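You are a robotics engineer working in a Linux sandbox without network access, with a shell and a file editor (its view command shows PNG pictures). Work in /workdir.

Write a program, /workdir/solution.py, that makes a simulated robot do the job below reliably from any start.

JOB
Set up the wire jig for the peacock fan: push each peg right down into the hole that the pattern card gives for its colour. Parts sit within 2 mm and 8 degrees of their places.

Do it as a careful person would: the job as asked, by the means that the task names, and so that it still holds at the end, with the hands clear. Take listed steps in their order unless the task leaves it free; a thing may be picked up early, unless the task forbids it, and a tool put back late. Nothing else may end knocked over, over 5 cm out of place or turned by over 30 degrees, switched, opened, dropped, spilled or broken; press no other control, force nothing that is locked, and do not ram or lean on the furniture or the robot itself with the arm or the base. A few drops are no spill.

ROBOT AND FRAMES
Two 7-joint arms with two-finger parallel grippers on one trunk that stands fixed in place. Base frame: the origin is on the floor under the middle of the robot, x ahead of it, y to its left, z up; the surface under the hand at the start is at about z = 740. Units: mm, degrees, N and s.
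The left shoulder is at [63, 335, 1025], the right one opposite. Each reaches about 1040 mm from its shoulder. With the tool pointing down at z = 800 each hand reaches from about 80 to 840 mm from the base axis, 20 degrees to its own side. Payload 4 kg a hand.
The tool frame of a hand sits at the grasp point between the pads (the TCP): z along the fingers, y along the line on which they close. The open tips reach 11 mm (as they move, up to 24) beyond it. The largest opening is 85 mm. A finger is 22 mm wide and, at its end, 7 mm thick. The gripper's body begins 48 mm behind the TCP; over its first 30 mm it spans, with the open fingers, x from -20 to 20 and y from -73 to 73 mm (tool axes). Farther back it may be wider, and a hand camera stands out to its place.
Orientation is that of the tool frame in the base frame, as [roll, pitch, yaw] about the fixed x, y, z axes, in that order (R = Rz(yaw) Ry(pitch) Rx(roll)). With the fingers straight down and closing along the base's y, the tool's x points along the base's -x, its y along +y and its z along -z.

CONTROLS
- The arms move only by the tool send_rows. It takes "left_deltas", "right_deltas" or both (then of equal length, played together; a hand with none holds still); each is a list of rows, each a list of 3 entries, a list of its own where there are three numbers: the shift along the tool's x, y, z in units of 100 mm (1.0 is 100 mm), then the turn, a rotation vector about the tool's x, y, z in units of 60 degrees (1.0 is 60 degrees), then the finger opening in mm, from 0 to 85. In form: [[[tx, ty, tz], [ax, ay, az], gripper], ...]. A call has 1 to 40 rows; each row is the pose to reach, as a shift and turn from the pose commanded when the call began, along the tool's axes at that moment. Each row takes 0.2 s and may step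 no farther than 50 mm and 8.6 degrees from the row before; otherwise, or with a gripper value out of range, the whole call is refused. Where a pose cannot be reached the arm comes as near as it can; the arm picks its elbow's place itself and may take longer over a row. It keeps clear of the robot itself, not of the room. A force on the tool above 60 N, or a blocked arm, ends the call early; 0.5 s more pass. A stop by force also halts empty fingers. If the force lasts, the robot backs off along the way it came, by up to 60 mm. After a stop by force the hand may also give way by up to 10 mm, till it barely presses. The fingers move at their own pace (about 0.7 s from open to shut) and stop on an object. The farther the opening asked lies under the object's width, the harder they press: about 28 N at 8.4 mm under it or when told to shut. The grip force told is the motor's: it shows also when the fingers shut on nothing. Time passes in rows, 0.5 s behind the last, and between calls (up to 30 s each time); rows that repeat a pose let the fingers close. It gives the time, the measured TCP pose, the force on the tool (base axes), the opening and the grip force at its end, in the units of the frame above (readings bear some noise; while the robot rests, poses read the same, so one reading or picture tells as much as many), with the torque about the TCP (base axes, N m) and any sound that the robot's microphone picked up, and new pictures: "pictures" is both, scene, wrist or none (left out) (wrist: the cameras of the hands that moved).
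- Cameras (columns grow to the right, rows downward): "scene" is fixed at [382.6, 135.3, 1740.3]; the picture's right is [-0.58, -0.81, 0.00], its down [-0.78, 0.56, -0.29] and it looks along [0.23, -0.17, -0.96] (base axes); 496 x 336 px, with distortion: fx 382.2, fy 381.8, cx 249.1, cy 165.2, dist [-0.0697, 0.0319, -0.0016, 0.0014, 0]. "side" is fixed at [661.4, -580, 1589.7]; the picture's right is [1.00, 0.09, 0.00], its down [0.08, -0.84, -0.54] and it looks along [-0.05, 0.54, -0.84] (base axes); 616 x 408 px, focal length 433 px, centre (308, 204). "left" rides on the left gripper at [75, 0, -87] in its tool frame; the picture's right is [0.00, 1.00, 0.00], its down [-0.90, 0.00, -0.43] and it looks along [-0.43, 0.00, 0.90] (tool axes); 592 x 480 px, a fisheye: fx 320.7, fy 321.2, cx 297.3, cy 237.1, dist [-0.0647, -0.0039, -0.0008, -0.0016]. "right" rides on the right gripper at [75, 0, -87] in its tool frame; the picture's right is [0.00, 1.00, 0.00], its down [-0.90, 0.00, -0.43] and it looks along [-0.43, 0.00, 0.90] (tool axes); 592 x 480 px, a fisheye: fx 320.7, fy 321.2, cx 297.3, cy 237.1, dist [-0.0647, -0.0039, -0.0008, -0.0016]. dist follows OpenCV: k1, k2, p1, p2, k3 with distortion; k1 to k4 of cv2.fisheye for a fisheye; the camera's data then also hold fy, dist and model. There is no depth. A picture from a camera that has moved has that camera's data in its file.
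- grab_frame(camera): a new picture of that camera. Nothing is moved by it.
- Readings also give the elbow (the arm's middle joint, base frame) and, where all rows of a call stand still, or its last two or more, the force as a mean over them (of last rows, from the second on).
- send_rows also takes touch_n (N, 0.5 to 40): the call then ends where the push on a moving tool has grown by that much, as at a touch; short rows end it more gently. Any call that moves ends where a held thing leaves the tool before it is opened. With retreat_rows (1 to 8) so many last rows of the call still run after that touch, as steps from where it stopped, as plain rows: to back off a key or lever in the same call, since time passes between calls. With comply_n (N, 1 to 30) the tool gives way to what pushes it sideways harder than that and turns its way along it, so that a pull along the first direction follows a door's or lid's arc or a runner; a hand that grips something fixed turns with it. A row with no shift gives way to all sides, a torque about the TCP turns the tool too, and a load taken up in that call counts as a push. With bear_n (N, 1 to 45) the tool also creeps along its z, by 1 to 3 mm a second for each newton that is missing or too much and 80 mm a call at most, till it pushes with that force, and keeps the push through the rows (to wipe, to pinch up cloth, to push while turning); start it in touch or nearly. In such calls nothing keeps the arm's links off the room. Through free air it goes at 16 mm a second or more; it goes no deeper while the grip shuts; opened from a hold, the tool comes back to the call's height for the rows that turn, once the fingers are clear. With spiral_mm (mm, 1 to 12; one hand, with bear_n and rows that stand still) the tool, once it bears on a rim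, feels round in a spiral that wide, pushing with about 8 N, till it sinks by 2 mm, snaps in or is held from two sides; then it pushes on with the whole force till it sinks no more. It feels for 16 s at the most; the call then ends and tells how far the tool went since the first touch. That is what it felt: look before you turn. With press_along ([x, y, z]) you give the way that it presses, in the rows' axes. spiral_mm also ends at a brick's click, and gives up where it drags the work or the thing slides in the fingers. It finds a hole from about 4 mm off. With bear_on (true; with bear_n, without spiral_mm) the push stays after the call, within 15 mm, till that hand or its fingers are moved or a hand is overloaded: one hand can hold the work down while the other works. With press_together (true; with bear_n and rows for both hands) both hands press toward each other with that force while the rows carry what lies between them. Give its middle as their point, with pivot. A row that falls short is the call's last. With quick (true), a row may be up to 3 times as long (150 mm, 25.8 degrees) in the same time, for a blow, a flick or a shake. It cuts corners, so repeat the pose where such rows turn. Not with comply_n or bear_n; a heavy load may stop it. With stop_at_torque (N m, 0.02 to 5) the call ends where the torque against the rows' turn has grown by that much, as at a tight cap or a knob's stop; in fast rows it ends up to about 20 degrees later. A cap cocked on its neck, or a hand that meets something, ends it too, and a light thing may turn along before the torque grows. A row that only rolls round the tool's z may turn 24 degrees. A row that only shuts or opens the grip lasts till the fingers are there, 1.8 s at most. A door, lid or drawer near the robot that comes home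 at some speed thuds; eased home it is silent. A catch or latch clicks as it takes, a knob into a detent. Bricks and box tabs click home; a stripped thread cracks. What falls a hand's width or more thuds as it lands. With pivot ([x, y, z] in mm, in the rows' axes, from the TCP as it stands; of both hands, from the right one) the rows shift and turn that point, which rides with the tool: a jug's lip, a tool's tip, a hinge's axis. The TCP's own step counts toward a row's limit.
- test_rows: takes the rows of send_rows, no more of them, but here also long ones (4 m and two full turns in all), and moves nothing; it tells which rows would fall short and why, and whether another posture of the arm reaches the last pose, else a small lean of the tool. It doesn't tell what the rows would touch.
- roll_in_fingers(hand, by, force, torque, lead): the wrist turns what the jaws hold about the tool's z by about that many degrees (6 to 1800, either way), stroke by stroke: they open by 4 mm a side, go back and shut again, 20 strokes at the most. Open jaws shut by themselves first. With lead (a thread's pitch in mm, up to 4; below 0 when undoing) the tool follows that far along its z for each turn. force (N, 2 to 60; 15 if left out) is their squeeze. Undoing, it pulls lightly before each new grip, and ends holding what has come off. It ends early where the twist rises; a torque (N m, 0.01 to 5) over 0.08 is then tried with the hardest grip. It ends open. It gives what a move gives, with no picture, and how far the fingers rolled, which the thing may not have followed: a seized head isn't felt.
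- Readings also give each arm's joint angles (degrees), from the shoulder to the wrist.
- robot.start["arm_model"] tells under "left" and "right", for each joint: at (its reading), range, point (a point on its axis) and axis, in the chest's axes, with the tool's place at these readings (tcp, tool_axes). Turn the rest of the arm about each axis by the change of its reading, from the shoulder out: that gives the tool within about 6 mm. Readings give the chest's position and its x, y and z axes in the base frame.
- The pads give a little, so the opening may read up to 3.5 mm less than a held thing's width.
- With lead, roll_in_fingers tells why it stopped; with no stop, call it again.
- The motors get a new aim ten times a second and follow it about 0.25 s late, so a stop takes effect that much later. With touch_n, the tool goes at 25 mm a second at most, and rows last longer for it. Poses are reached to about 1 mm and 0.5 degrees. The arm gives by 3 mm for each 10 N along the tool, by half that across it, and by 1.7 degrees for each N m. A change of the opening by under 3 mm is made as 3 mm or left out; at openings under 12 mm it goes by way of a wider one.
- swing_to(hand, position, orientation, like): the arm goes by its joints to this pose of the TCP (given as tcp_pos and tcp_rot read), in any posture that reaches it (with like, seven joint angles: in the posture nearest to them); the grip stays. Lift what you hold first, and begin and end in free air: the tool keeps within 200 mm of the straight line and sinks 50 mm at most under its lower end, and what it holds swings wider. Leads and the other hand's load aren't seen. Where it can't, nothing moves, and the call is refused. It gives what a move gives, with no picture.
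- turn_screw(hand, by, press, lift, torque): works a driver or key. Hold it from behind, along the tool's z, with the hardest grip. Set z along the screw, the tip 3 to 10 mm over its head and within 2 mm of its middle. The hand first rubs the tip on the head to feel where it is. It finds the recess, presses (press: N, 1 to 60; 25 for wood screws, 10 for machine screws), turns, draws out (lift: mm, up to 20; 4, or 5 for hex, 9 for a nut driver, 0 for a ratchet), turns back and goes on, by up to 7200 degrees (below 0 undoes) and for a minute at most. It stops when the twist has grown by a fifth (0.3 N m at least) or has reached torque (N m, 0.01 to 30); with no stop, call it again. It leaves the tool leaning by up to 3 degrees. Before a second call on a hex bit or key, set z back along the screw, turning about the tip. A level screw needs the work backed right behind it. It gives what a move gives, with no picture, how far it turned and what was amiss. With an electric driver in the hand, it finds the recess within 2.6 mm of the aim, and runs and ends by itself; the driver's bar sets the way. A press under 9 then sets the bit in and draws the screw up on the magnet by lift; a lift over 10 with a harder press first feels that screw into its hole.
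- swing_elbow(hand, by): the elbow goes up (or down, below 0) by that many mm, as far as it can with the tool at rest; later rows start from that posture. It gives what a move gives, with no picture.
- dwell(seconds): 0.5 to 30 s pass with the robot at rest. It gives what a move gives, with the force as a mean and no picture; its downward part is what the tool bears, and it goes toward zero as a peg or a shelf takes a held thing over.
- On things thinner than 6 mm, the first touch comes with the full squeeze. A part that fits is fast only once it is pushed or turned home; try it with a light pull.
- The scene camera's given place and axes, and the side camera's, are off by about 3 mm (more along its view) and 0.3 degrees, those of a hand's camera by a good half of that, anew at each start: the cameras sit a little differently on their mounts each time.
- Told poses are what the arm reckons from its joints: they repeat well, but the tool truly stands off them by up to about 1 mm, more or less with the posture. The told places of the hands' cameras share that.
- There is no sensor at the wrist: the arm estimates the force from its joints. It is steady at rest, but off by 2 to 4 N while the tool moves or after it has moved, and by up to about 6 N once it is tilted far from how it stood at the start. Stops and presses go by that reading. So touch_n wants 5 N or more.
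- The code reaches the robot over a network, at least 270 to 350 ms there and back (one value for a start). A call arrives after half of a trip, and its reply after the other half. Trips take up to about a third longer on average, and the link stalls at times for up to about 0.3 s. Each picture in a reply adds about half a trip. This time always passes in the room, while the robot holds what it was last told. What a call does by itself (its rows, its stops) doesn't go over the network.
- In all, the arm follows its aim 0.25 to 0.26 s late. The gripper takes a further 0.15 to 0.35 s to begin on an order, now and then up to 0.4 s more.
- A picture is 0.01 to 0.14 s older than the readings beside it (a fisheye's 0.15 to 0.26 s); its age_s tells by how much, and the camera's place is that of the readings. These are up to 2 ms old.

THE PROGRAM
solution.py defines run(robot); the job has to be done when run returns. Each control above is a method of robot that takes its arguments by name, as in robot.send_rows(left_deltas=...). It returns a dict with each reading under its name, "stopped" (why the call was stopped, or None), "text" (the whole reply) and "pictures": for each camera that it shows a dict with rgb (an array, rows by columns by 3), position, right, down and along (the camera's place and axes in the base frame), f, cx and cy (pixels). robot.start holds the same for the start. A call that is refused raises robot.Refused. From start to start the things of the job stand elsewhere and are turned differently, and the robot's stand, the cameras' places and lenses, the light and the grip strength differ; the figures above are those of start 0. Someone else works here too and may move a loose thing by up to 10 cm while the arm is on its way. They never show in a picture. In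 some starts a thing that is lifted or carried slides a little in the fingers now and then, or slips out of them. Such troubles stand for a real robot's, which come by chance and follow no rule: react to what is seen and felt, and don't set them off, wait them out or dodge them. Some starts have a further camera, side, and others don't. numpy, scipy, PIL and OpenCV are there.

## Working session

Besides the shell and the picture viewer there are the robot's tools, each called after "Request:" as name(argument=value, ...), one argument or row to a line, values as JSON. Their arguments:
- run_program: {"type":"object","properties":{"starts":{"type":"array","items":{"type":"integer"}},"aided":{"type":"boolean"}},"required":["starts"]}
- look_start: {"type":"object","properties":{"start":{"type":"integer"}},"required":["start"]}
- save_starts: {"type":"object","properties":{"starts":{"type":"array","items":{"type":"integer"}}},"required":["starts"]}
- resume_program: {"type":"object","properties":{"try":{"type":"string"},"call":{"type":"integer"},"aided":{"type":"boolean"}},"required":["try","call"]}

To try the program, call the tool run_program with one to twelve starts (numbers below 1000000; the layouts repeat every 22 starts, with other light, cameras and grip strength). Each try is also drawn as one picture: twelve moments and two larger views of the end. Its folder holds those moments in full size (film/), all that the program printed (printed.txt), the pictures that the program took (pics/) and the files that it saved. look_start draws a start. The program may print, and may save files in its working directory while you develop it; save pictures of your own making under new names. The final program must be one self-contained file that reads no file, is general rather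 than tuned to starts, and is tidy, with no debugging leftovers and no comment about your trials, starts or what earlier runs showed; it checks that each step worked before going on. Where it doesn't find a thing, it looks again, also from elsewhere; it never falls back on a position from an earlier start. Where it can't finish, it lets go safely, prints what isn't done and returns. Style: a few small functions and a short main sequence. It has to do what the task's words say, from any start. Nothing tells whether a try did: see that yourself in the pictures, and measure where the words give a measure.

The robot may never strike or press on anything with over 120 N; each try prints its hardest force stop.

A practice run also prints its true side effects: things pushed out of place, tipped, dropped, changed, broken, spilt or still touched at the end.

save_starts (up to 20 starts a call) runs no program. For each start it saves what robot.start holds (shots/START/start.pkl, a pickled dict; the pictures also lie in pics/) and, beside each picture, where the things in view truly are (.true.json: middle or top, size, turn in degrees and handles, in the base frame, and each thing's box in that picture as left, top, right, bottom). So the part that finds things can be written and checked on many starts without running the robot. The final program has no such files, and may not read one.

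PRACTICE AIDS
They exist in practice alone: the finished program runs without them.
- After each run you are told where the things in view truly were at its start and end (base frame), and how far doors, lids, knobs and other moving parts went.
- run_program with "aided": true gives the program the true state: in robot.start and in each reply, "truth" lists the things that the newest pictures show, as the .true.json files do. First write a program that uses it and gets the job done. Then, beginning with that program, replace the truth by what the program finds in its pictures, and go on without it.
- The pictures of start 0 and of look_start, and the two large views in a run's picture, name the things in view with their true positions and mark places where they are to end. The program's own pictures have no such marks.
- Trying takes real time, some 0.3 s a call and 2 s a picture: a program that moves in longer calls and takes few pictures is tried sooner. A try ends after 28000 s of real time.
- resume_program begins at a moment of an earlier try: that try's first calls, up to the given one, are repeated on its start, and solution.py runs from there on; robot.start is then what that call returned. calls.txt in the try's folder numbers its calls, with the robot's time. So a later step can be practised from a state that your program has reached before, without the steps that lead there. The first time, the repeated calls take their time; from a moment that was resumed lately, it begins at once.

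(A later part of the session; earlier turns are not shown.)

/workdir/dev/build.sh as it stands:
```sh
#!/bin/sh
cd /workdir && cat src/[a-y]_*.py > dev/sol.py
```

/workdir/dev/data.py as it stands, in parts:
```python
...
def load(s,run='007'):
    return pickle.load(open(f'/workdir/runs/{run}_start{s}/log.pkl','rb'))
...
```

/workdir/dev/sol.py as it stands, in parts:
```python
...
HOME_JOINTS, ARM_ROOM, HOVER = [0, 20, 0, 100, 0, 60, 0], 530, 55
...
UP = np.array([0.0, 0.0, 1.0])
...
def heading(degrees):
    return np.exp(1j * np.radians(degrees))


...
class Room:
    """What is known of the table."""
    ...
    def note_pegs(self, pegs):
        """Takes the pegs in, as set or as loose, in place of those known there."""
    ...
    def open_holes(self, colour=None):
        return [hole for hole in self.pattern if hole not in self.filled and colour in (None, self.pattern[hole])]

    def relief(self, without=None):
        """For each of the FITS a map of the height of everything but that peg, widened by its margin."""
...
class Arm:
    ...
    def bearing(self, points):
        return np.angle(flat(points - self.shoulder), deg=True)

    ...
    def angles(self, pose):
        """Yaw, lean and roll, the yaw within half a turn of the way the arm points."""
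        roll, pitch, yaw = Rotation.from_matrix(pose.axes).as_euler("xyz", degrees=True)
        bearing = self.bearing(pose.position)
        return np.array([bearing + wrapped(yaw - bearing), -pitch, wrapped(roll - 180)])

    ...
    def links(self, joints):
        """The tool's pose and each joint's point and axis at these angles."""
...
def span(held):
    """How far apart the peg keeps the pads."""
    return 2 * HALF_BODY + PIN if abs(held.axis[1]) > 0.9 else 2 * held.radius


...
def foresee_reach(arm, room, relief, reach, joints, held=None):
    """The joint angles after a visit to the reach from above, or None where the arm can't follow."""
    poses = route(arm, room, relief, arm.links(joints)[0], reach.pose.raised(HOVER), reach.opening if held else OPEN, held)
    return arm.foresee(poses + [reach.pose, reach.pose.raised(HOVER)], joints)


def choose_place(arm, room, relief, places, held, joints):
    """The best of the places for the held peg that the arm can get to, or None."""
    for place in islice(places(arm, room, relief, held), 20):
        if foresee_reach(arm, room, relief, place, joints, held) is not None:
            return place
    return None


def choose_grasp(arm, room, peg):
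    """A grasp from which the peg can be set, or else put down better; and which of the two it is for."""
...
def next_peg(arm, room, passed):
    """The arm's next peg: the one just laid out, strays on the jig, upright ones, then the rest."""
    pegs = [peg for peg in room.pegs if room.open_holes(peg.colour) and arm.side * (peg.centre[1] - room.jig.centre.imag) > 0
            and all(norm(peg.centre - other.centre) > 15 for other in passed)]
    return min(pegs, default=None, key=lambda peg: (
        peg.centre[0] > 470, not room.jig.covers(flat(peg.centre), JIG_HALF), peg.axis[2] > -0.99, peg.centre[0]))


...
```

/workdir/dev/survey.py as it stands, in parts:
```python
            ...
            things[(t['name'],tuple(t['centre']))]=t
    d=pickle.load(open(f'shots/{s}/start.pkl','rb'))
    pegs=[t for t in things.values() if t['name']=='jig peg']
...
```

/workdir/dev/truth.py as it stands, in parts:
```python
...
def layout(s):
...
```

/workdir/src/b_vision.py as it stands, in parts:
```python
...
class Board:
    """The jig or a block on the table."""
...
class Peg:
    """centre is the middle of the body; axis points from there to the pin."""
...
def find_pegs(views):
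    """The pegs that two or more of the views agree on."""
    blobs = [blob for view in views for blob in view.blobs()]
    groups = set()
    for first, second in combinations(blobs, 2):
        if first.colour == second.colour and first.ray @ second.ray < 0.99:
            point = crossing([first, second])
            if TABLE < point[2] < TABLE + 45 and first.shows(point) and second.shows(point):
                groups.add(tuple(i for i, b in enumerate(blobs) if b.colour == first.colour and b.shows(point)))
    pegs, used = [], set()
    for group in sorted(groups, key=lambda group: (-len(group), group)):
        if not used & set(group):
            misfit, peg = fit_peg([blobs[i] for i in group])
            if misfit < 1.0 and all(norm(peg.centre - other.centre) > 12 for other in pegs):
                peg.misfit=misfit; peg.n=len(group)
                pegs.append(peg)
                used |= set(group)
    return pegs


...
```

```bash
cd /workdir && cat src/e_plan.py src/f_steps.py
```

```text
# ---------------------------------------------------------------- planning

@dataclass
class Reach:
    """A pose at which the fingers take or leave the peg, their opening there, and the peg in the tool's frame."""
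    pose: Pose
    opening: float
    held: Peg
    peg: Peg


def span(held):
    """How far apart the peg keeps the pads."""
    return 2 * HALF_BODY + PIN if abs(held.axis[1]) > 0.9 else 2 * held.radius


def side_holds(colour, slants):
    """Ways to hold a body that slants from the fingers by those angles: cost, peg in the tool's frame, and how
    far the fingertips stand out from its middle, along its axis and across it."""
    for slant, shift, depth in product(np.radians(slants), np.arange(-10, 11.0), np.arange(-10, 10.0)):
        axis, centre = np.array([-np.sin(slant), 0, np.cos(slant)]), np.array([shift, 0, TIP + depth])
        line = centre + np.outer(np.arange(0.25 - HALF_BODY, HALF_BODY, 0.5), axis)
        contact = np.sum((abs(line[:, 0]) < 10.5) & (line[:, 2] < TIP - 1)) / 2
        if contact >= 6:
            corners = np.array([(-11, 0, TIP), (11, 0, TIP)]) - centre
            yield 30 / contact + 0.02 * abs(shift), Peg(colour, centre, axis), (corners @ axis).max(), (corners @ unit(UP - axis * axis[2])).max()


@lru_cache
def setting_holds(colour):
    """Holds in which a peg can be pushed home."""
    return [(cost + abs(held.axis[0]), held) for cost, held, along, _ in side_holds(colour, (15, 25, 35, 45))
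            if along <= HALF_BODY - 2.5]


@lru_cache
def laying_holds(colour):
    """Holds in which a peg can be laid on the table: by its sides or else by its ends."""
    slants = [way * slant for way in (1, -1) for slant in (60, 70, 80, 90, 100, 110, 120, 135)]
    sides = [(cost + 2 * abs(held.axis[2]), held) for cost, held, _, across in side_holds(colour, slants)
             if across <= RADIUS[colour] - 1]
    ends = [(5 + 4 / depth + abs(shift) / 4, Peg(colour, np.array([shift, -way * PIN / 2, TIP - depth]), np.array([0.0, way, 0])))
            for way, shift, depth in product((1, -1), (-6, -3, 0, 3, 6), (3, 4, 5, 6, 8))]
    return sides + ends


def strain(arm, positions, axes):
    """How awkward the poses are for the arm; infinite where they are out of the question."""
    stretch = norm(positions - WRIST * axes[..., 2] - arm.shoulder, axis=-1)
    outward = heading(arm.bearing(positions))
    twist, sideways = abs(np.angle(flat(axes[..., 0]) / outward, deg=True)), abs((flat(axes[..., 2]) / outward).imag)
    cost = twist / 90 + 3 * sideways + 5 * abs(axes[..., 2, 1]) + np.maximum(stretch - 680, 0) / 20 + np.maximum(330 - stretch, 0) / 30
    return np.where((stretch > 270) & (stretch < 724) & (axes[..., 2, 2] < -0.65) & (twist < 165), cost, np.inf)


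def reaches(arm, room, relief, pegs, holds, slack=0.0, limit=np.inf):
    """Yields, best first, the ways to have one of the (cost, peg) in one of the (cost, hold) with the hand clear."""
    if not pegs:
        return
    (peg_costs, pegs), (hold_costs, holds) = zip(*pegs), zip(*holds)
    spins = Rotation.from_rotvec(np.outer(np.arange(0, 360, 7.5), UP), degrees=True).as_matrix()
    axes = (frames(np.array([peg.axis for peg in pegs]))[:, None, None] @ spins[:, None]
            @ frames(np.array([held.axis for held in holds]), -UP).transpose(0, 2, 1))
    positions = (np.array([peg.centre for peg in pegs])[:, None, None]
                 - np.einsum("pshij,hj->pshi", axes, np.array([held.centre for held in holds])))
    costs = strain(arm, positions, axes)
    costs = np.where(costs < limit, costs, np.inf) + np.array(peg_costs)[:, None, None] + hold_costs
    costs = costs[..., None] + [fit[3] for fit in FITS]
    done = set()
    for p, s, h, f in zip(*np.unravel_index(np.argsort(costs, axis=None)[:np.isfinite(costs).sum()], costs.shape)):
        key, pose, opening = (p, s, *holds[h].axis), Pose(positions[p, s, h], axes[p, s, h]), span(holds[h]) + FITS[f][0]
        if key not in done and room.headroom(relief[f], pose.position + hand_points(opening) @ pose.axes.T) + slack >= FITS[f][2]:
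            done.add(key)
            yield Reach(pose, opening, holds[h], pegs[p])


def has_room(room, relief, peg):
    return room.headroom(relief[-1], peg.parts()[0]) > -1


def seats(arm, room, relief, held):
    """Yields the ways to set the held peg; holes on the arm's own side and far from it come first."""
    pegs = [room.seat(hole) for hole in room.open_holes(held.colour)]
    pegs = [(-(arm.side * peg.centre[1] + 0.6 * peg.centre[0]) / 25, peg) for peg in pegs if has_room(room, relief, peg)]
    return reaches(arm, room, relief, pegs, [(0, held)], slack=2)


def rests(arm, room, relief, held):
    """Yields the ways to put the held peg on the table near the robot, at best so that it can be set from there."""
    pegs = []
    for x, y in product((370, 410, 450), (130, 190, 250, 310, 370)):
        centre = np.array([x, arm.side * y, TABLE + held.radius])
        if room.headroom(relief[0], centre + at_level(np.outer((0, 15, 30, 45), heading(np.arange(0, 360, 20))).ravel(), 0)) < 0:
            continue
        pegs.append((6, Peg(held.colour, at_level(flat(centre), TABLE + HALF_BODY + PIN), -UP)))
        for turn in range(-180, 180, 15):
            yaw = arm.bearing(centre) + turn
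            axes = tool_axes(yaw, -45)
            points = centre + (hand_points(span(held) + 12) - (0, 0, TIP)) @ axes.T
            cramped = room.headroom(relief[0], points + 12 * UP) < 0
            pegs.append((abs(turn) / 25 + 8 * cramped, Peg(held.colour, centre, at_level(-heading(yaw), 0))))
    return reaches(arm, room, relief, pegs, [(0, held)], slack=3)


def route(arm, room, relief, start, goal, opening, held=None):
    """Poses that lead from the start to the goal, or to the nearest free pose above it, over everything."""
    points = np.concatenate([hand_points(opening), *(held.parts() if held else [])])
    heights = np.maximum(relief[0], BLOCK_TOP + 2 * HALF_BODY) + 15
    path = arm.steps(start, goal, 10)
    lacks = [max(-room.headroom(heights, pose.position + points @ pose.axes.T), 0) for pose in path]
    level = max([pose.position[2] + lack for pose, lack in zip(path, lacks) if lack], default=0)
    poses = [pose.raised(level - pose.position[2]) for pose in (start, goal) if level > pose.position[2] + 1]
    return poses + [goal.raised(lacks[-1])]


def foresee_reach(arm, room, relief, reach, joints, held=None):
    """The joint angles after a visit to the reach from above, or None where the arm can't follow."""
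    poses = route(arm, room, relief, arm.links(joints)[0], reach.pose.raised(HOVER), reach.opening if held else OPEN, held)
    return arm.foresee(poses + [reach.pose, reach.pose.raised(HOVER)], joints)


def choose_place(arm, room, relief, places, held, joints):
    """The best of the places for the held peg that the arm can get to, or None."""
    for place in islice(places(arm, room, relief, held), 20):
        if foresee_reach(arm, room, relief, place, joints, held) is not None:
            return place
    return None


def choose_grasp(arm, room, peg):
    """A grasp from which the peg can be set, or else put down better; and which of the two it is for."""
    relief = room.relief(without=peg)
    for holds, places, limit in ((setting_holds, seats, np.inf if peg.axis[2] < -0.99 else 2.5), (laying_holds, rests, np.inf),
                                 (setting_holds, rests, np.inf)):
        for grasp in islice(reaches(arm, room, relief, [(0, peg)], holds(peg.colour), limit=limit), 30):
            joints = foresee_reach(arm, room, relief, grasp, arm.joints)
            if joints is not None and choose_place(arm, room, relief, places, grasp.held, joints):
                return grasp, places
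    raise Trouble(f"the {arm.name} hand has no way to take the {peg.colour} peg")


# ---------------------------------------------------------------- steps

def travel(arm, room, goal):
    poses = route(arm, room, room.relief(), arm.aim, goal, arm.opening, arm.held)
    if arm.foresee(poses) is None and not arm.held:
        park(arm, room)
        poses = route(arm, room, room.relief(), arm.aim, goal, arm.opening)
    if arm.foresee(poses) is None:
        raise Trouble(f"the {arm.name} arm can't get there")
    for pose in poses:
        if norm(pose.position - arm.aim.position) > 2 or not np.allclose(pose.axes, arm.aim.axes, atol=0.02):
            arm.move(pose, 25 if arm.held else 45)


def park(arm, room):
    """Takes the hand out of the way and gives the arm its usual posture back."""
    poses = route(arm, room, room.relief(), arm.aim, arm.home, arm.opening)
    if arm.foresee(poses) is None:
        poses = [arm.aim.raised(max(arm.home.position[2] - arm.aim.position[2], 0))]
    for pose in poses:
        arm.feel(pose, 45)
    if arm.is_twisted() or norm(arm.pose.position - arm.home.position) > 10:
        arm.go_home()


def view_from(arm, room, eye, **aim):
    travel(arm, room, arm.viewpoint(np.array(eye, float), **aim))
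    return arm.look()


def read_card(arms):
    for y, arm in product((110, 0, 220), arms):
        arm.move(arm.viewpoint(np.array([540, arm.side * y, 1170.0]), lean=55, yaw=-15 * arm.side))
        reading = read_pattern(arm.look())
        arm.move(arm.home)
        if reading:
            return reading
    raise Trouble("the pattern card could not be read")


def locate_jig(arm, room):
    """Looks for the jig from high up, first where it was last."""
    known = [room.jig.centre - 70] if room.jig else []
    for place in known + [complex(x, arm.side * y) for x, y in ((580, 60), (500, -40), (660, 120))]:
        try:
            jig = find_jig([view_from(arm, room, at_level(place, JIG_TOP + 300))])
        except Trouble:
            continue
        if jig:
            room.jig = jig
            return
    raise Trouble("the jig was not found")


def calibrate(arm, room):
    """Finds how the hand's camera truly sits, by rolling the hand over the jig."""
    locate_jig(arm, room)
    middle = at_level(room.jig.centre, JIG_TOP)
    axes, views = tool_axes(arm.bearing(middle), 15), []
    for roll in (-65, 0, 65):
        travel(arm, room, Pose(middle - 150 * axes[:, 2], axes @ Rotation.from_euler("z", roll, degrees=True).as_matrix()))
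        views.append(arm.look())
    jigs = [find_jig([view]) for view in views]
    views = [view for view, jig in zip(views, jigs) if jig and jig.matches(jigs[1])]
    if len(views) > 1:
        arm.mount = mount_error(views, jigs[1])


def survey(arms, room, places):
    """Finds everything anew from high up."""
    views = []
    for arm in arms:
        views += [view_from(arm, room, (x, arm.side * y, TABLE + 380)) for x, y in places]
        park(arm, room)
    room.jig = find_jig(views, room.jig) or room.jig
    room.note_clutter(views)
    pegs = room.pegs_in(views)
    room.note_blocks(find_blocks(views, pegs, room.jig))
    room.pegs, room.filled = [], set()
    room.note_pegs(pegs)


def examine(arm, room, lead):
    """Looks at a peg from close by; gives it as it truly is, or None if it is not there or is set."""
    yaw = arm.bearing(lead.centre)
    views = [view_from(arm, room, at_level(flat(lead.centre) + heading(yaw) * complex(-15, aside), TABLE + 215), yaw=yaw)
             for aside in (40, -40)]
    pegs = room.pegs_in(views)
    room.note_blocks(find_blocks(views, pegs, room.jig))
    room.pegs = [peg for peg in room.pegs if peg is not lead]
    room.note_pegs([peg for peg in pegs if abs(flat(peg.centre - lead.centre)) < 130])
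    return next((peg for peg in room.pegs if peg.colour == lead.colour and norm(peg.centre - lead.centre) < 15), None)


def take(arm, room, peg, grasp):
    travel(arm, room, grasp.pose.raised(HOVER))
    seen = find_again(arm.look(), peg)
    if not seen:
        raise Trouble(f"the {peg.colour} peg is no longer where it was")
    goal = Pose(grasp.pose.position + seen.centre - peg.centre, grasp.pose.axes)
    arm.grip(grasp.opening)
    arm.move(goal.raised(40))
    if arm.feel(goal, 4, touch=7):
        if arm.pose.position[2] > goal.position[2] + 3:
            raise Trouble("the fingers met something on the way to the peg")
        arm.move(arm.aim.raised(1.5))
    held = arm.pose.relative(seen)
    room.pegs.remove(peg)
    arm.grip(span(held) - 9)
    if abs(arm.width - span(held) + 1) > 3.5:
        arm.grip(grasp.opening)
        raise Trouble(f"the fingers missed the {peg.colour} peg")
    arm.held = Peg(peg.colour, held.centre * (1, 0, 1) + grasp.held.centre * (0, 1, 0), grasp.held.axis)
    arm.move(goal.raised(15), 5)
    arm.move(goal.raised(HOVER), 20)


def let_go(arm, opening):
    arm.held = None
    arm.grip(opening)
    arm.move(arm.aim.raised(HOVER), 15)
    arm.grip(OPEN)


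def put_down(arm, room):
    rest = choose_place(arm, room, room.relief(), rests, arm.held, arm.joints)
    if not rest:
        raise Trouble(f"there is no place to put the {arm.held.colour} peg down")
    travel(arm, room, rest.pose.raised(HOVER))
    if not arm.feel(rest.pose.raised(8), 5, touch=7):
        arm.feel(rest.pose.raised(-3), 1.5, touch=5)
    room.pegs.append(rest.peg)
    let_go(arm, rest.opening)


def hover_over_hole(arm, room):
    """Brings the held peg over an open hole, sees from there that the jig has not moved, and gives hole and reach."""
    for _ in range(3):
        seat = choose_place(arm, room, room.relief(), seats, arm.held, arm.joints)
        if not seat:
            raise Trouble(f"no hole for the {arm.held.colour} peg can be reached")
        hole = next(hole for hole in room.pattern if room.is_seated(seat.peg, hole))
        travel(arm, room, seat.pose.raised(HOVER))
        jig = find_jig([arm.look()], room.jig)
        if jig and jig.matches(room.jig):
            room.jig = jig
            seat.pose.position += room.seat(hole).centre - seat.peg.centre
            return hole, seat
        locate_jig(arm, room)
    raise Trouble("the hole could not be made out")


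def push_home(arm, room):
    hole, seat = hover_over_hole(arm, room)
    arm.move(seat.pose.raised(40))
    if not arm.feel(seat.pose.raised(PIN + 4), 4, touch=7):
        arm.feel(seat.pose.raised(-1), 1.5, touch=5)
    if arm.pose.position[2] > seat.pose.position[2] + 4:
        arm.press(10, spiral_mm=5)
    if arm.pose.position[2] > seat.pose.position[2] + 6:
        raise Trouble(f"the {arm.held.colour} peg did not go into its hole")
    arm.press(16)
    let_go(arm, seat.opening)
    if not find_again(arm.look(), room.seat(hole)):
        raise Trouble(f"the {room.pattern[hole]} peg does not stand in its hole")
    room.filled.add(hole)


def recover(arm, room):
    """Lifts the hand clear and puts down what it still holds."""
    if not arm.holds():
        arm.held = None
    arm.feel(arm.aim.raised(np.clip(TABLE + 110 - arm.aim.position[2], 0, HOVER)), 10)
    if arm.holds():
        put_down(arm, room)
    arm.held = None
    arm.grip(OPEN)


def next_peg(arm, room, passed):
    """The arm's next peg: the one just laid out, strays on the jig, upright ones, then the rest."""
    pegs = [peg for peg in room.pegs if room.open_holes(peg.colour) and arm.side * (peg.centre[1] - room.jig.centre.imag) > 0
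            and all(norm(peg.centre - other.centre) > 15 for other in passed)]
    return min(pegs, default=None, key=lambda peg: (
        peg.centre[0] > 470, not room.jig.covers(flat(peg.centre), JIG_HALF), peg.axis[2] > -0.99, peg.centre[0]))


def set_pegs(arm, room):
    """Works through the loose pegs on the arm's side, until one gets lost."""
    passed = []
    for _ in range(30):
        lead = next_peg(arm, room, passed)
        if not lead:
            break
        try:
            if arm.is_twisted():
                park(arm, room)
            peg = examine(arm, room, lead)
            if peg:
                grasp, places = choose_grasp(arm, room, peg)
                take(arm, room, peg, grasp)
                (push_home if places is seats else put_down)(arm, room)
        except Trouble as trouble:
            print(f"Trying again: {trouble}.")
            passed.append(lead)
            recover(arm, room)
    park(arm, room)


def hole_name(hole):
    return f"{'ABCDEFG'[hole // 9]}{hole % 9 + 1}"


def run(robot):
    arms = [Arm(robot, "left"), Arm(robot, "right")]
    for arm in arms:
        if abs(arm.pose.position[1]) > 400:
            arm.move(Pose(arm.pose.position * (1, 0, 1) + (0, arm.side * 330, 0), arm.pose.axes))
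    for arm in arms:
        arm.go_home()
    room = Room(*read_card(arms))
    for arm in arms:
        calibrate(arm, room)
        park(arm, room)
    survey(arms, room, SURVEY)
    for _ in range(ROUNDS):
        if not room.open_holes():
            break
        for arm in arms:
            set_pegs(arm, room)
        survey(arms, room, SURVEY)
    print("Open:", [hole_name(hole) for hole in room.open_holes()])
```

```bash
cd /workdir && cat dev/truth.py dev/data.py && sed -n 1,60p dev/col.py && cat dev/t_peg.py && cat dev/mont.py && ls shots/0 shots/0/pics && ls runs/007_start1 | head -20 && cat solution.py | head -80
```

```text
import json,glob,numpy as np,itertools
from scipy.optimize import least_squares
def things(s):
    th={}
    for f in glob.glob(f'/workdir/shots/{s}/pics/*.true.json'):
        for t in json.load(open(f))['things']: th[(t['name'],tuple(t['centre']))]=t
    return list(th.values())
def layout(s):
    th=things(s%22)
    pegs=[t for t in th if t['name']=='jig peg']; jig=[t for t in th if t['name']=='wire jig'][0]
    blocks=[]
    for side in (1,-1):
        P=[t for t in pegs if t['centre'][2]==762 and (t['centre'][1]-jig['centre'][1])*side>0]
        yaw=np.radians(P[0]['yaw']); R=np.array([[np.cos(yaw),-np.sin(yaw)],[np.sin(yaw),np.cos(yaw)]])
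        mid=[t for t in P if t['size'][0]==30] if side>0 else None
        Q=np.array([t['centre'][:2] for t in P])
        if mid: c=np.array(mid[0]['centre'][:2])
        else:
            best=None
            for t in P:
                if t['size'][0]!=22: continue
                L=(Q-t['centre'][:2])@R/[52,55]
                if np.abs(L).max()<1.2: 
                    d=np.linalg.norm(np.array(t['centre'][:2])-[670,-265])
                    if best is None or d<best[0]: best=(d,t)
            c=np.array(best[1]['centre'][:2])
        blocks.append((c,yaw))
    return jig,blocks,pegs
if __name__=='__main__':
  def sd(P,c,yaw,h):
    R=np.array([[np.cos(yaw),-np.sin(yaw)],[np.sin(yaw),np.cos(yaw)]]); q=np.abs((P-c)@R)-h
    return np.linalg.norm(np.maximum(q,0),axis=-1)+np.minimum(q.max(-1),0)
  for s in range(22):
    jig,blocks,pegs=layout(s)
    B=[(np.array(jig['centre'][:2]),np.radians(jig['yaw']),[116,94])]+[(c,y,[80,82]) for c,y in blocks]
    o=[]
    for t in pegs:
        c=np.array(t['centre'][:2]); r=t['size'][0]/2
        sh=np.hypot(c[0]-63,abs(c[1])-335)
        if t['tilt'] in(90,91):
            o.append(f"L{int(2*r)} y{t['yaw']:.0f} d{min(sd(c,*b) for b in B)-r:.0f} R{sh:.0f}")
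        elif t['centre'][2]<760: o.append(f"{'I' if t['tilt'] else 'U'}{int(2*r)} d{min(sd(c,*b) for b in B)-r:.0f}")
    print(s,[(c.tolist(),round(np.degrees(y))) for c,y in blocks],' | '.join(o))
import pickle,numpy as np
def load(s,run='007'):
    return pickle.load(open(f'/workdir/runs/{run}_start{s}/log.pkl','rb'))
def world(log):
    T={}
    for l in log:
        for t in l[4]: T[(t['name'],)+tuple(np.round(t['centre']).astype(int))]=t
    return list(T.values())
COL={30:'blue',22:'teal',17:'purple',14:'gold'}
import sys; sys.path.insert(0,'dev')
from data import *; from geo import *; from mont import mont
def pegpose(t):
    c=np.array(t['centre'],float); r=t['size'][0]/2
    if t['tilt'] in (90,91,89):
        y=np.radians(t['yaw']); a=np.array([-np.sin(y),np.cos(y),0]); c[2]=740+r
    elif t['tilt']>170: a=np.array([0,0,1.])
    else: a=np.array([0,0,-1.])
    return c-5*a,a,r
if __name__=='__main__':
  crops=[];F=[]
  for s in range(1,13):
    log=load(s); W=world(log)
    n=0
    for l in log[::2]:
        cam=Cam(l[2])
        for t in W:
            if t['name']!='jig peg' or t['size'][0]!=14: continue
            c,a,r=pegpose(t); uv=cam.px(c)
            if 40<uv[0]<550 and 30<uv[1]<260 and np.linalg.norm(c-cam.c)<380 and n<12:
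                x,y=uv.round().astype(int); crops.append(cam.rgb[y-24:y+24,x-24:x+24]); n+=1
    while n<12: crops.append(np.zeros((48,48,3),np.uint8)); n+=1
  M=mont(crops,12)
  cv2.imwrite('tmp/gold.png',M[...,::-1])
  cv2.imwrite('tmp/a.png',cv2.resize(M[...,::-1],None,fx=2.5,fy=2.5,interpolation=cv2.INTER_CUBIC))
import sys,time; sys.path.insert(0,'dev')
from data import *; from sol import *
from col import pegpose
M=pickle.load(open('tmp/mounts.pkl','rb'))
def match(p,W):
    T=[(np.linalg.norm(t['centre']-(p.centre+5*p.axis)),i) for i,t in enumerate(W) if t['name']=='jig peg' and COL[t['size'][0]]==p.colour]
    d,i=min(T); 
    if d>14: return None,None,None
    c,a,r=pegpose(W[i]); c=c+5*a
    return i,p.centre+5*p.axis-c,np.degrees(np.arccos(np.clip(abs(a@p.axis),-1,1)))
E=[];E2=[]
for s in range(1,13):
    log=load(s); W=world(log); J=[t for t in W if t['name']=='wire jig'][0]
    for h,sg in(('left',1),('right',-1)):
        V=[View(l[2],M[s,h]) for l in log if l[1]==h and l[0]=='over']
        t0=time.time(); P=find_pegs(V); t1=time.time()
        jig=find_jig(V); B=find_blocks(V,P,jig) if jig else []
        got=set(); msg=[]
        for p in P:
            i,e,a=match(p,W)
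            if i is None: msg.append(f"FALSE {p.colour} {p.centre.round()} m{p.misfit:.2f} n{p.n}"); continue
            got.add(i)
            if (W[i]['centre'][1]-J['centre'][1])*sg<0: continue
            E.append([*e,a,p.misfit])
            if a>10 or np.linalg.norm(e)>5: msg.append(f"BAD {p.colour} {p.centre.round()} e{e.round(1)} a{a:.0f} m{p.misfit:.2f} n{p.n}")
        for i,t in enumerate(W):
            if t['name']=='jig peg' and (t['centre'][1]-J['centre'][1])*sg>0 and i not in got and sum(v.clear(v.pixels(np.array(t['centre'])+[[-14,14,0],[-14,-14,0]])).all() for v in V)>1: msg.append(f"MISS {t['size'][0]} {t['centre']} {t['tilt']}")
        TB=[complex(*t['centre'][:2])for t in W if t['name']=='peg block']
        print(s,h,None if not jig else np.round(jig.centre-complex(*J['centre'][:2]),1),[float(round(min(abs(b.centre-c) for c in TB),1)) for b in B],msg)
        L=[l for l in log if l[1]==h and l[0] in('far','near')]
        for a,b in zip(L[::2],L[1::2]):
            V=[View(a[2],M[s,h]),View(b[2],M[s,h])]; P=find_pegs(V)
            spot=V[1].eye+190*V[1].axes[:,2]+[20,0,0]
            P2=[p for p in P if np.linalg.norm(p.centre-spot)<25]
            if not P2: print('   close MISS',spot.round()); continue
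            i,e,an=match(P2[0],W)
            if i is None: print('   close FALSE',P2[0]); continue
            E2.append([*e,an,P2[0].misfit])
            if an>6 or np.linalg.norm(e)>4: print('   close BAD',P2[0].colour,spot.round(),e.round(1),round(an),round(P2[0].misfit,2))
for X in (E,E2):
    X=np.array(X); X=X[X[:,3]<10]; print(len(X),X.mean(0).round(2),X.std(0).round(2),np.abs(X).max(0).round(2))
import cv2,numpy as np,sys
def mont(ims,cols):
    h=max(i.shape[0] for i in ims); w=max(i.shape[1] for i in ims)
    rows=(len(ims)+cols-1)//cols
    o=np.zeros((rows*h,cols*w,3),np.uint8)
    for k,i in enumerate(ims): o[k//cols*h:k//cols*h+i.shape[0],k%cols*w:k%cols*w+i.shape[1]]=i
    return o
if __name__=='__main__':
    cam=sys.argv[1]; out=sys.argv[2]; cols=int(sys.argv[3])
    ims=[]
    for s in sys.argv[4:]:
        i=cv2.imread(f'shots/{s}/pics/000_{cam}.png'); cv2.putText(i,s,(5,20),0,0.7,(0,0,255),2); ims.append(i)
    cv2.imwrite(out,mont(ims,cols))
shots/0:
pics
start.pkl

shots/0/pics:
000_left.json
000_left.png
000_left.true.json
000_right.json
000_right.png
000_right.true.json
000_scene.json
000_scene.png
000_scene.true.json
000_side.json
000_side.png
000_side.true.json
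calls.txt
film
film.png
log.pkl
pics
printed.txt
solution.py
import numpy as np, cv2, pickle, time
from scipy.spatial.transform import Rotation as Rot
def tool(a):
    return Rot.from_euler('xyz',[180+(a[2] if len(a)>2 else 0),-a[1],a[0]],degrees=True).as_matrix()
class Rob:
    def __init__(s,robot):
        s.r=robot; s.last=robot.start; s.grip={h:min(85,robot.start[h+'_grip_width']) for h in('left','right')}; s.log=[]
    def pose(s,h):
        r=s.last[h+'_tcp_rot']
        return np.array(s.last[h+'_tcp_pos'],float),np.array([r[2],-r[1],r[0]%360-180])
    def say(s,h,tag,t,p=None,a=None):
        q,b=s.pose(h); L=s.last
        e='' if p is None else f"err={np.round(q-p,1)} {np.round(b-a,1)}"
        x=[l for l in L['text'].split('\n') if ':' not in l or not l.split(':')[0].startswith(('left_','right_','chest','time','left joints','right joints'))]
        print(f"{tag} {h} t={L['time']} real={time.time()-t:.1f} at={q} {e} F={L[h+'_ft_force']} mF={L.get(h+'_mean force')} w={L[h+'_grip_width']} gf={L[h+'_gripper_force']} j={np.round(L[h+'_joint angles']).astype(int).tolist()} stop={L['stopped']} {x}")
    def move(s,h,p=None,a=None,grip=None,step=40,hold=0,tag='',**kw):
        p0,a0=s.pose(h); R0=tool(a0)
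        p=p0 if p is None else np.array(p,float); a=a0 if a is None else np.array(list(a)+[0]*(3-len(a)),float)
        if grip is not None: s.grip[h]=grip
        n=max(1,int(np.ceil(max(np.linalg.norm(p-p0)/step,np.linalg.norm(a-a0)/7.5))))
        n=min(n,40-hold)
        rows=[[list(R0.T@(p-p0)*k/n/100),list(Rot.from_matrix(R0.T@tool(a0+(a-a0)*k/n)).as_rotvec(degrees=True)/60),s.grip[h]] for k in range(1,n+1)]
        rows+=[rows[-1]]*hold
        t=time.time()
        s.last=s.r.send_rows(**{h+'_deltas':rows},**kw)
        s.say(h,tag,t,p,a)
        return s.last
    def rel(s,h,d,n=1,hold=0,tag='',**kw):
        R0=tool(s.pose(h)[1]); t=time.time()
        rows=[[list(R0.T@np.array(d,float)*k/n/100),[0,0,0],s.grip[h]] for k in range(1,n+1)]
        rows+=[rows[-1]]*hold
        s.last=s.r.send_rows(**{h+'_deltas':rows},**kw); s.say(h,tag,t); return s.last
    def swing(s,h,p,a,like):
        t=time.time()
        s.last=s.r.swing_to(hand=h,position=list(map(float,p)),orientation=[180,-a[1],a[0]],like=like); s.say(h,'swing',t)
    def shot(s,c,tag=''):
        o=s.r.grab_frame(camera=c)
        s.log.append((tag,c,o['pictures'][c],{k:v for k,v in s.last.items() if k!='pictures'},o.get('truth')))
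        print('shot',len(s.log)-1,c,tag)
        return o
    def save(s):
        pickle.dump(s.log,open('log.pkl','wb'))
def run(robot):
    r=Rob(robot)
    try: go(r)
    finally: r.save()
def aim(r,h,spot,dist,a,tag,grip=85):
    R=tool(a); p=np.array(spot,float)-R@(np.array([75,0,-87])+dist*np.array([-.43,0,.903]))
    r.move(h,p,a,grip=grip); return r.shot(h,tag)
def go(r):
    like=[0,20,0,100,0,60,0]
    for h,s in (('left',1),('right',-1)):
        p,a=r.pose(h)
        if abs(p[1])>400: r.move(h,[p[0],s*330,p[2]])
    for h,s in (('left',1),('right',-1)): r.swing(h,[430,s*335,950],(0,0),like)
    for h,s in (('left',1),('right',-1)):
        T={}
        for spot,dist,a in (([580,s*330,740],320,(0,30)),([700,s*300,740],320,(0,30)),([640,s*130,740],320,(-s*15,30))):
            for t in aim(r,h,spot,dist,a,'over')['truth']: T[(t['name'],round(t['centre'][0]),round(t['centre'][1]))]=t
        J=[t for t in T.values() if t['name']=='wire jig'][0]['centre']
        az=np.degrees(np.arctan2(J[1]-s*335,J[0]-63))
        for d,dist,lean in ((0,260,5),(-40,220,25),(0,200,45),(40,220,25)):
            a=(az+d,lean); back=-25*np.array([np.cos(np.radians(a[0])),np.sin(np.radians(a[0])),0])
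            aim(r,h,np.array([J[0],J[1],754])+back,dist,a,'jig')
        for t in T.values():
            c=t['centre']
            if t['name']=='jig peg' and c[2]<760 and (c[1]-J[1])*s>0:
                az=np.degrees(np.arctan2(c[1]-s*335,c[0]-63))
                aim(r,h,c,230,(az,50),'far',grip=44)
                aim(r,h,np.array(c)-[20,0,0],190,(az,25),'near',grip=44)
        r.move(h,[430,s*335,950],(0,0))
```

```bash
cd /workdir && python3 -c "
import json
t=json.load(open('shots/2/pics/000_scene.true.json')) if __import__('os').path.exists('shots/2/pics/000_scene.true.json') else None
print(json.dumps(t)[:3000])
"; ls shots/2/pics
```

```text
{"time_s": 0.0, "things": [{"name": "wire jig", "centre": [596.0, -65.0, 747.0], "size": [232.0, 188.0, 14.0], "yaw": 4.0, "tilt": 0, "foot_top_z": [740.0, 754.0], "box": [199, 146, 295, 251]}, {"name": "jig peg", "centre": [635.0, 185.0, 762.0], "size": [30.0, 30.0, 32.0], "yaw": 90.0, "tilt": 0, "foot_top_z": [746.0, 778.0], "box": [337, 234, 352, 247]}, {"name": "jig peg", "centre": [542.0, 226.0, 756.0], "size": [14.0, 14.0, 32.0], "yaw": -35.0, "tilt": 0, "foot_top_z": [740.0, 772.0], "box": [365, 205, 373, 213]}, {"name": "jig peg", "centre": [663.0, 96.0, 756.0], "size": [14.0, 14.0, 32.0], "yaw": 83.0, "tilt": 0, "foot_top_z": [740.0, 772.0], "box": [302, 237, 308, 245]}, {"name": "jig peg", "centre": [635.0, -367.0, 762.0], "size": [14.0, 14.0, 32.0], "yaw": 90.0, "tilt": 0, "foot_top_z": [746.0, 778.0], "box": [125, 169, 133, 178]}, {"name": "jig peg", "centre": [580.0, -315.0, 762.0], "size": [14.0, 14.0, 32.0], "yaw": 90.0, "tilt": 0, "foot_top_z": [746.0, 778.0], "box": [152, 156, 160, 164]}, {"name": "jig peg", "centre": [580.0, 133.0, 762.0], "size": [22.0, 22.0, 32.0], "yaw": 90.0, "tilt": 0, "foot_top_z":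 [746.0, 778.0], "box": [324, 207, 334, 218]}, {"name": "jig peg", "centre": [711.0, 276.0, 756.0], "size": [22.0, 22.0, 32.0], "yaw": -146.0, "tilt": 0, "foot_top_z": [740.0, 772.0], "box": [369, 278, 380, 289]}, {"name": "jig peg", "centre": [703.0, -182.0, 751.0], "size": [22.0, 22.0, 32.0], "yaw": 6.0, "tilt": 91, "foot_top_z": [735.0, 767.0], "box": [183, 218, 197, 229]}, {"name": "jig peg", "centre": [635.0, -315.0, 762.0], "size": [22.0, 22.0, 32.0], "yaw": 90.0, "tilt": 0, "foot_top_z": [746.0, 778.0], "box": [143, 175, 153, 185]}, {"name": "jig peg", "centre": [485.0, -394.0, 756.0], "size": [22.0, 22.0, 32.0], "yaw": 10.0, "tilt": 180, "foot_top_z": [740.0, 772.0], "box": [139, 116, 148, 127]}, {"name": "jig peg", "centre": [690.0, 185.0, 762.0], "size": [17.0, 17.0, 32.0], "yaw": 90.0, "tilt": 0, "foot_top_z": [746.0, 778.0], "box": [335, 258, 343, 267]}, {"name": "jig peg", "centre": [650.0, 313.0, 748.0], "size": [17.0, 17.0, 32.0], "yaw": 174.0, "tilt": 90, "foot_top_z": [736.0, 760.0], "box": [386, 260, 402, 269]}, {"name": "jig peg", "centre": [570.0, -191.0, 748.0], "size": [17.0, 17.0, 32.0], "yaw": -179.0, "tilt": 90, "foot_top_z": [737.0, 760.0], "box": [198, 169, 211, 178]}, {"name": "jig peg", "centre": [729.0, -396.0, 756.0], "size": [17.0, 17.0, 32.0], "yaw": 143.0, "tilt": 0, "foot_top_z": [740.0, 772.0], "box": [99, 201, 108, 209]}, {"name": "peg block", "centre": [635.0, 185.0, 748.0], "size": [160.0, 164.0, 16.0], "yaw": -90.0, "tilt": 0, "foot_top_z": [740.0, 756.0], "box": [301, 200, 384, 286]}]}
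000_left.json
000_left.png
000_left.true.json
000_right.json
000_right.png
000_right.true.json
000_scene.json
000_scene.png
000_scene.true.json
000_side.json
000_side.png
000_side.true.json
```

```bash
cd /workdir && sed -i 's/^ *peg.misfit=misfit; peg.n=len(group)\n//' src/b_vision.py && python3 - <<'E'
import re
s=open('src/b_vision.py').read()
s=s.replace("                peg.misfit=misfit; peg.n=len(group)\n","")
open('src/b_vision.py','w').write(s)
E
dev/build.sh
cat > dev/t_plan.py <<'E'
import sys,time,pickle; sys.path.insert(0,'dev')
from sol import *
import sol
from truth import layout
COL={30:'blue',22:'teal',17:'purple',14:'gold'}
PAT={22:'blue',**{h:'teal' for h in (27,35,46,52,58)},**{h:'purple' for h in (3,5,10,16)},**{h:'gold' for h in (29,33,39,41)}}
class Fake: pass
def ik_home(arm):
    j=np.array(HOME_JOINTS,float)
    for _ in range(30):
        pose,points,axes=arm.links(j)
        J=np.vstack([np.cross(axes,pose.position-points).T,300*axes.T])
        e=np.append(arm.home.position-pose.position,300*Rotation.from_matrix(arm.home.axes@pose.axes.T).as_rotvec())
        j=j+np.degrees(np.linalg.pinv(J)@e)*0.5
    return j
def build(s,rng):
    jig,blocks,pegs=layout(s)
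    room=Room(Board(max(850,jig['centre'][0]+230)-0j-42,-1j),PAT)
    room.jig=Board(complex(*jig['centre'][:2]),heading(jig['yaw']))
    room.blocks=[Board(complex(*c),np.exp(1j*y)) for c,y in blocks]
    for t in pegs:
        c=np.array(t['centre'],float); r=t['size'][0]/2
        if t['tilt'] in (89,90,91):
            y=np.radians(t['yaw']); a=np.array([-np.sin(y),np.cos(y),0])*rng.choice([1,-1]); c[2]=740+r
        elif t['tilt']>170: a=UP.copy()
        else: a=-UP
        room.pegs.append(Peg(COL[t['size'][0]],c-5*a,a))
    return room
def d(arm,p):
    a=arm.angles(p); return f"{(a[0]-arm.bearing(p.position)):.0f}/{a[1]:.0f}/{a[2]:.0f}"
if __name__=='__main__':
  for s in map(int,sys.argv[1:]):
    rob=Fake(); rob.start=pickle.load(open(f'shots/{s}/start.pkl','rb'))
    room=build(s,np.random.default_rng(s))
    print('== layout',s,len(room.pegs))
    for name in ('left','right'):
        arm=Arm(rob,name); H=ik_home(arm); passed=[]
        while True:
            arm.joints=H; arm.aim=arm.pose=arm.home
            peg=next_peg(arm,room,passed)
            if not peg: break
            t=time.time()
            try: g,places=choose_grasp(arm,room,peg)
            except Trouble as e:
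                print('  !!',name,peg.colour,peg.centre.round(),peg.axis.round(2),e,round(time.time()-t,1)); passed.append(peg); continue
            rel=room.relief(without=peg)
            j=foresee_reach(arm,room,rel,g,arm.joints)
            room.pegs.remove(peg)
            p=choose_place(arm,room,rel,places,g.held,j)
            print(f"  {name[0]} {peg.colour:6} {peg.centre.round()} ax{peg.axis.round(1)} g {d(arm,g.pose)} sp{g.opening-span(g.held):.0f} held{g.held.centre.round()}{g.held.axis.round(1)} {places.__name__} {p.peg.centre.round()} {d(arm,p.pose)} sp{p.opening-span(g.held):.0f} {time.time()-t:.1f}s")
            room.note_pegs([p.peg])
    print('  open',room.open_holes())
E
timeout 550 python3 dev/t_plan.py 0 2
```

```text
== layout 0 14
  l gold   [595. 251. 761.] ax[-0. -0. -1.] g 1/15/0 sp12 held[-5.  0. 17.][-0.3  0.   1. ] seats [685.  29. 765.] 4/15/0 sp12 0.2s
  l teal   [616. 145. 761.] ax[-0. -0. -1.] g -4/15/0 sp12 held[-5.  0. 17.][-0.3  0.   1. ] seats [729.  51. 765.] 1/15/0 sp12 0.2s
  l purple [706. 301. 767.] ax[-0. -0. -1.] g 3/15/0 sp12 held[-5.  0. 17.][-0.3  0.   1. ] seats [641.  51. 765.] 4/15/0 sp12 0.2s
  l blue   [717. 250. 767.] ax[-0. -0. -1.] g -0/15/0 sp12 held[-5.  0. 17.][-0.3  0.   1. ] seats [663. -15. 765.] 0/15/0 sp12 0.2s
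  l gold   [731. 148. 761.] ax[-0. -0. -1.] g 1/15/0 sp12 held[-9.  0. 18.][-0.3  0.   1. ] seats [707.   7. 765.] -3/15/0 sp12 0.1s
  l teal   [760. 313. 767.] ax[-0. -0. -1.] g 2/15/0 sp12 held[-5.  0. 17.][-0.3  0.   1. ] seats [685.  73. 765.] -15/15/0 sp12 0.1s
  l purple [771. 262. 767.] ax[-0. -0. -1.] g -2/15/0 sp12 held[-5.  0. 17.][-0.3  0.   1. ] seats [619.   7. 765.] 0/15/0 sp12 0.1s
  r gold   [ 628. -264.  767.] ax[-0. -0. -1.] g 0/15/0 sp12 held[-5.  0. 17.][-0.3  0.   1. ] seats [685. -59. 765.] -1/15/0 sp12 0.1s
  r purple [ 629. -212.  767.] ax[-0. -0. -1.] g 3/15/0 sp12 held[-5.  0. 17.][-0.3  0.   1. ] seats [641. -81. 765.] -1/15/0 sp12 0.1s
  r gold   [ 683. -316.  767.] ax[-0. -0. -1.] g -2/15/0 sp12 held[-5.  0. 17.][-0.3  0.   1. ] seats [707. -37. 765.] -2/15/0 sp12 0.1s
  r teal   [ 683. -264.  767.] ax[-0. -0. -1.] g 1/15/0 sp12 held[-5.  0. 17.][-0.3  0.   1. ] seats [729. -81. 765.] 2/15/0 sp12 0.1s
  r purple [ 743. -355.  761.] ax[-0. -0. -1.] g 2/15/0 sp12 held[-7.  0. 22.][-0.3  0.   1. ] seats [619. -37. 765.] -13/15/0 sp12 0.2s
  r teal   [ 632. -394.  751.] ax[-0.  1. -0.] g -83/-0/-0 sp12 held[ 0.  0. 16.][-1.  0.  0.] rests [ 450. -310.  751.] 0/-0/0 sp12 0.4s
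  r teal   [ 450. -310.  751.] ax[-1.  -0.1  0. ] g 0/-45/0 sp12 held[ 1.  0. 24.][-0.7  0.   0.7] seats [ 685. -103.  765.] -13/45/0 sp12 0.1s
  r teal   [ 762. -164.  751.] ax[-0.  1. -0.] g 77/-0/-7 sp12 held[ 0.  0. 22.][1. 0. 0.] rests [ 410. -250.  751.] 165/-0/0 sp12 0.2s
  r teal   [ 410. -250.  751.] ax[-1.  0.  0.] g -14/-45/-0 sp12 held[ 0.  0. 23.][-0.7  0.   0.7] seats [751. -15. 765.] -10/45/0 sp12 0.1s
  open []
== layout 2 14
  l gold   [542. 226. 761.] ax[-0. -0. -1.] g 5/15/0 sp12 held[ 0.  0. 20.][-0.3  0.   1. ] seats [616. -42. 765.] -3/15/0 sp12 0.1s
  l teal   [580. 133. 767.] ax[-0. -0. -1.] g -1/15/0 sp12 held[-5.  0. 17.][-0.3  0.   1. ] seats [659. -17. 765.] 0/15/0 sp12 0.1s
  l blue   [635. 185. 767.] ax[-0. -0. -1.] g -0/15/0 sp12 held[-5.  0. 17.][-0.3  0.   1. ] seats [598. -87. 765.] 1/15/0 sp12 0.1s
  l gold   [663.  96. 761.] ax[-0. -0. -1.] g -1/15/0 sp12 held[-7.  0. 22.][-0.3  0.   1. ] seats [640. -62. 765.] -3/15/0 sp12 0.1s
  l purple [690. 185. 767.] ax[-0. -0. -1.] g -2/15/0 sp12 held[-5.  0. 17.][-0.3  0.   1. ] seats [ 665. -104.  765.] -2/15/0 sp12 0.1s
  l teal   [711. 276. 761.] ax[-0. -0. -1.] g -2/15/0 sp12 held[-7.  0. 22.][-0.3  0.   1. ] seats [591.   1. 765.] 2/15/0 sp12 0.1s
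  l purple [651. 318. 748.] ax[-0.1 -1.   0. ] g 86/-0/0 sp12 held[ 0.  0. 18.][-1.  0.  0.] rests [450. 310. 748.] -0/-0/-0 sp12 0.4s
  l purple [450. 310. 748.] ax[-1.   0.1  0. ] g -0/-45/-0 sp12 held[ 1.  0. 25.][-0.7  0.   0.7] seats [ 623. -129.  765.] -6/45/0 sp12 0.1s
  r gold   [ 580. -315.  767.] ax[-0. -0. -1.] g -2/15/0 sp12 held[-5.  0. 17.][-0.3  0.   1. ] seats [552. -68. 765.] -6/15/0 sp12 0.1s
  r gold   [ 635. -367.  767.] ax[-0. -0. -1.] g 3/15/0 sp12 held[-5.  0. 17.][-0.3  0.   1. ] seats [573. -45. 765.] 0/15/0 sp12 0.1s
  r teal   [ 635. -315.  767.] ax[-0. -0. -1.] g -2/15/0 sp12 held[-5.  0. 17.][-0.3  0.   1. ] seats [684. -59. 765.] -1/15/0 sp12 0.1s
  r purple [ 729. -396.  761.] ax[-0. -0. -1.] g -2/15/0 sp12 held[-5.  0. 17.][-0.3  0.   1. ] seats [ 579. -132.  765.] 1/15/0 sp12 0.1s
  r teal   [ 485. -394.  751.] ax[0. 0. 1.] g -7/-45/0 sp12 held[ 1.  0. 22.][-0.7  0.  -0.7] rests [ 410. -130.  751.] -62/45/-0 sp12 0.2s
  r teal   [ 410. -130.  751.] ax[-0.9  0.5  0. ] g -58/-45/-0 sp12 held[ 0.  0. 23.][-0.7  0.   0.7] seats [508. -71. 765.] 30/45/0 sp12 0.1s
  r purple [ 570. -186.  748.] ax[ 0. -1.  0.] g 75/-0/0 sp12 held[ 0.  0. 18.][-1.  0.  0.] rests [ 450. -310.  748.] 0/-0/0 sp12 0.2s
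  r purple [ 450. -310.  748.] ax[-1.  -0.1  0. ] g 0/-45/0 sp12 held[ 3.  0. 26.][-0.7  0.   0.7] seats [ 533. -113.  765.] 29/45/0 sp12 0.2s
  r teal   [ 702. -177.  751.] ax[ 0.1 -1.  -0. ] g 82/-0/0 sp12 held[ 0.  0. 16.][-1.  0.  0.] rests [ 450. -310.  751.] 0/-0/0 sp12 0.2s
  r teal   [ 450. -310.  751.] ax[-1.  -0.1  0. ] g 0/-45/0 sp12 held[ 1.  0. 24.][-0.7  0.   0.7] seats [527. -26. 765.] 4/45/0 sp12 0.1s
  open []
```

```bash
cd /workdir && timeout 570 python3 dev/t_plan.py $(seq 0 21) > tmp/plan.txt; grep -E '==|!!|open|sp(6|7|10) ' tmp/plan.txt
```

```text
== layout 0 14
  open []
== layout 1 14
  open []
== layout 2 14
  open []
== layout 3 14
  open []
== layout 4 14
  open []
== layout 5 14
  open []
== layout 6 14
  r teal   [ 512. -294.  751.] ax[-0.6 -0.8 -0. ] g 49/-45/0 sp10 held[ 0.  0. 23.][-0.7  0.   0.7] seats [ 635. -103.  765.] -15/45/0 sp12 0.1s
  open []
== layout 7 14
  open []
== layout 8 14
  open []
== layout 9 14
  open []
== layout 10 14
```

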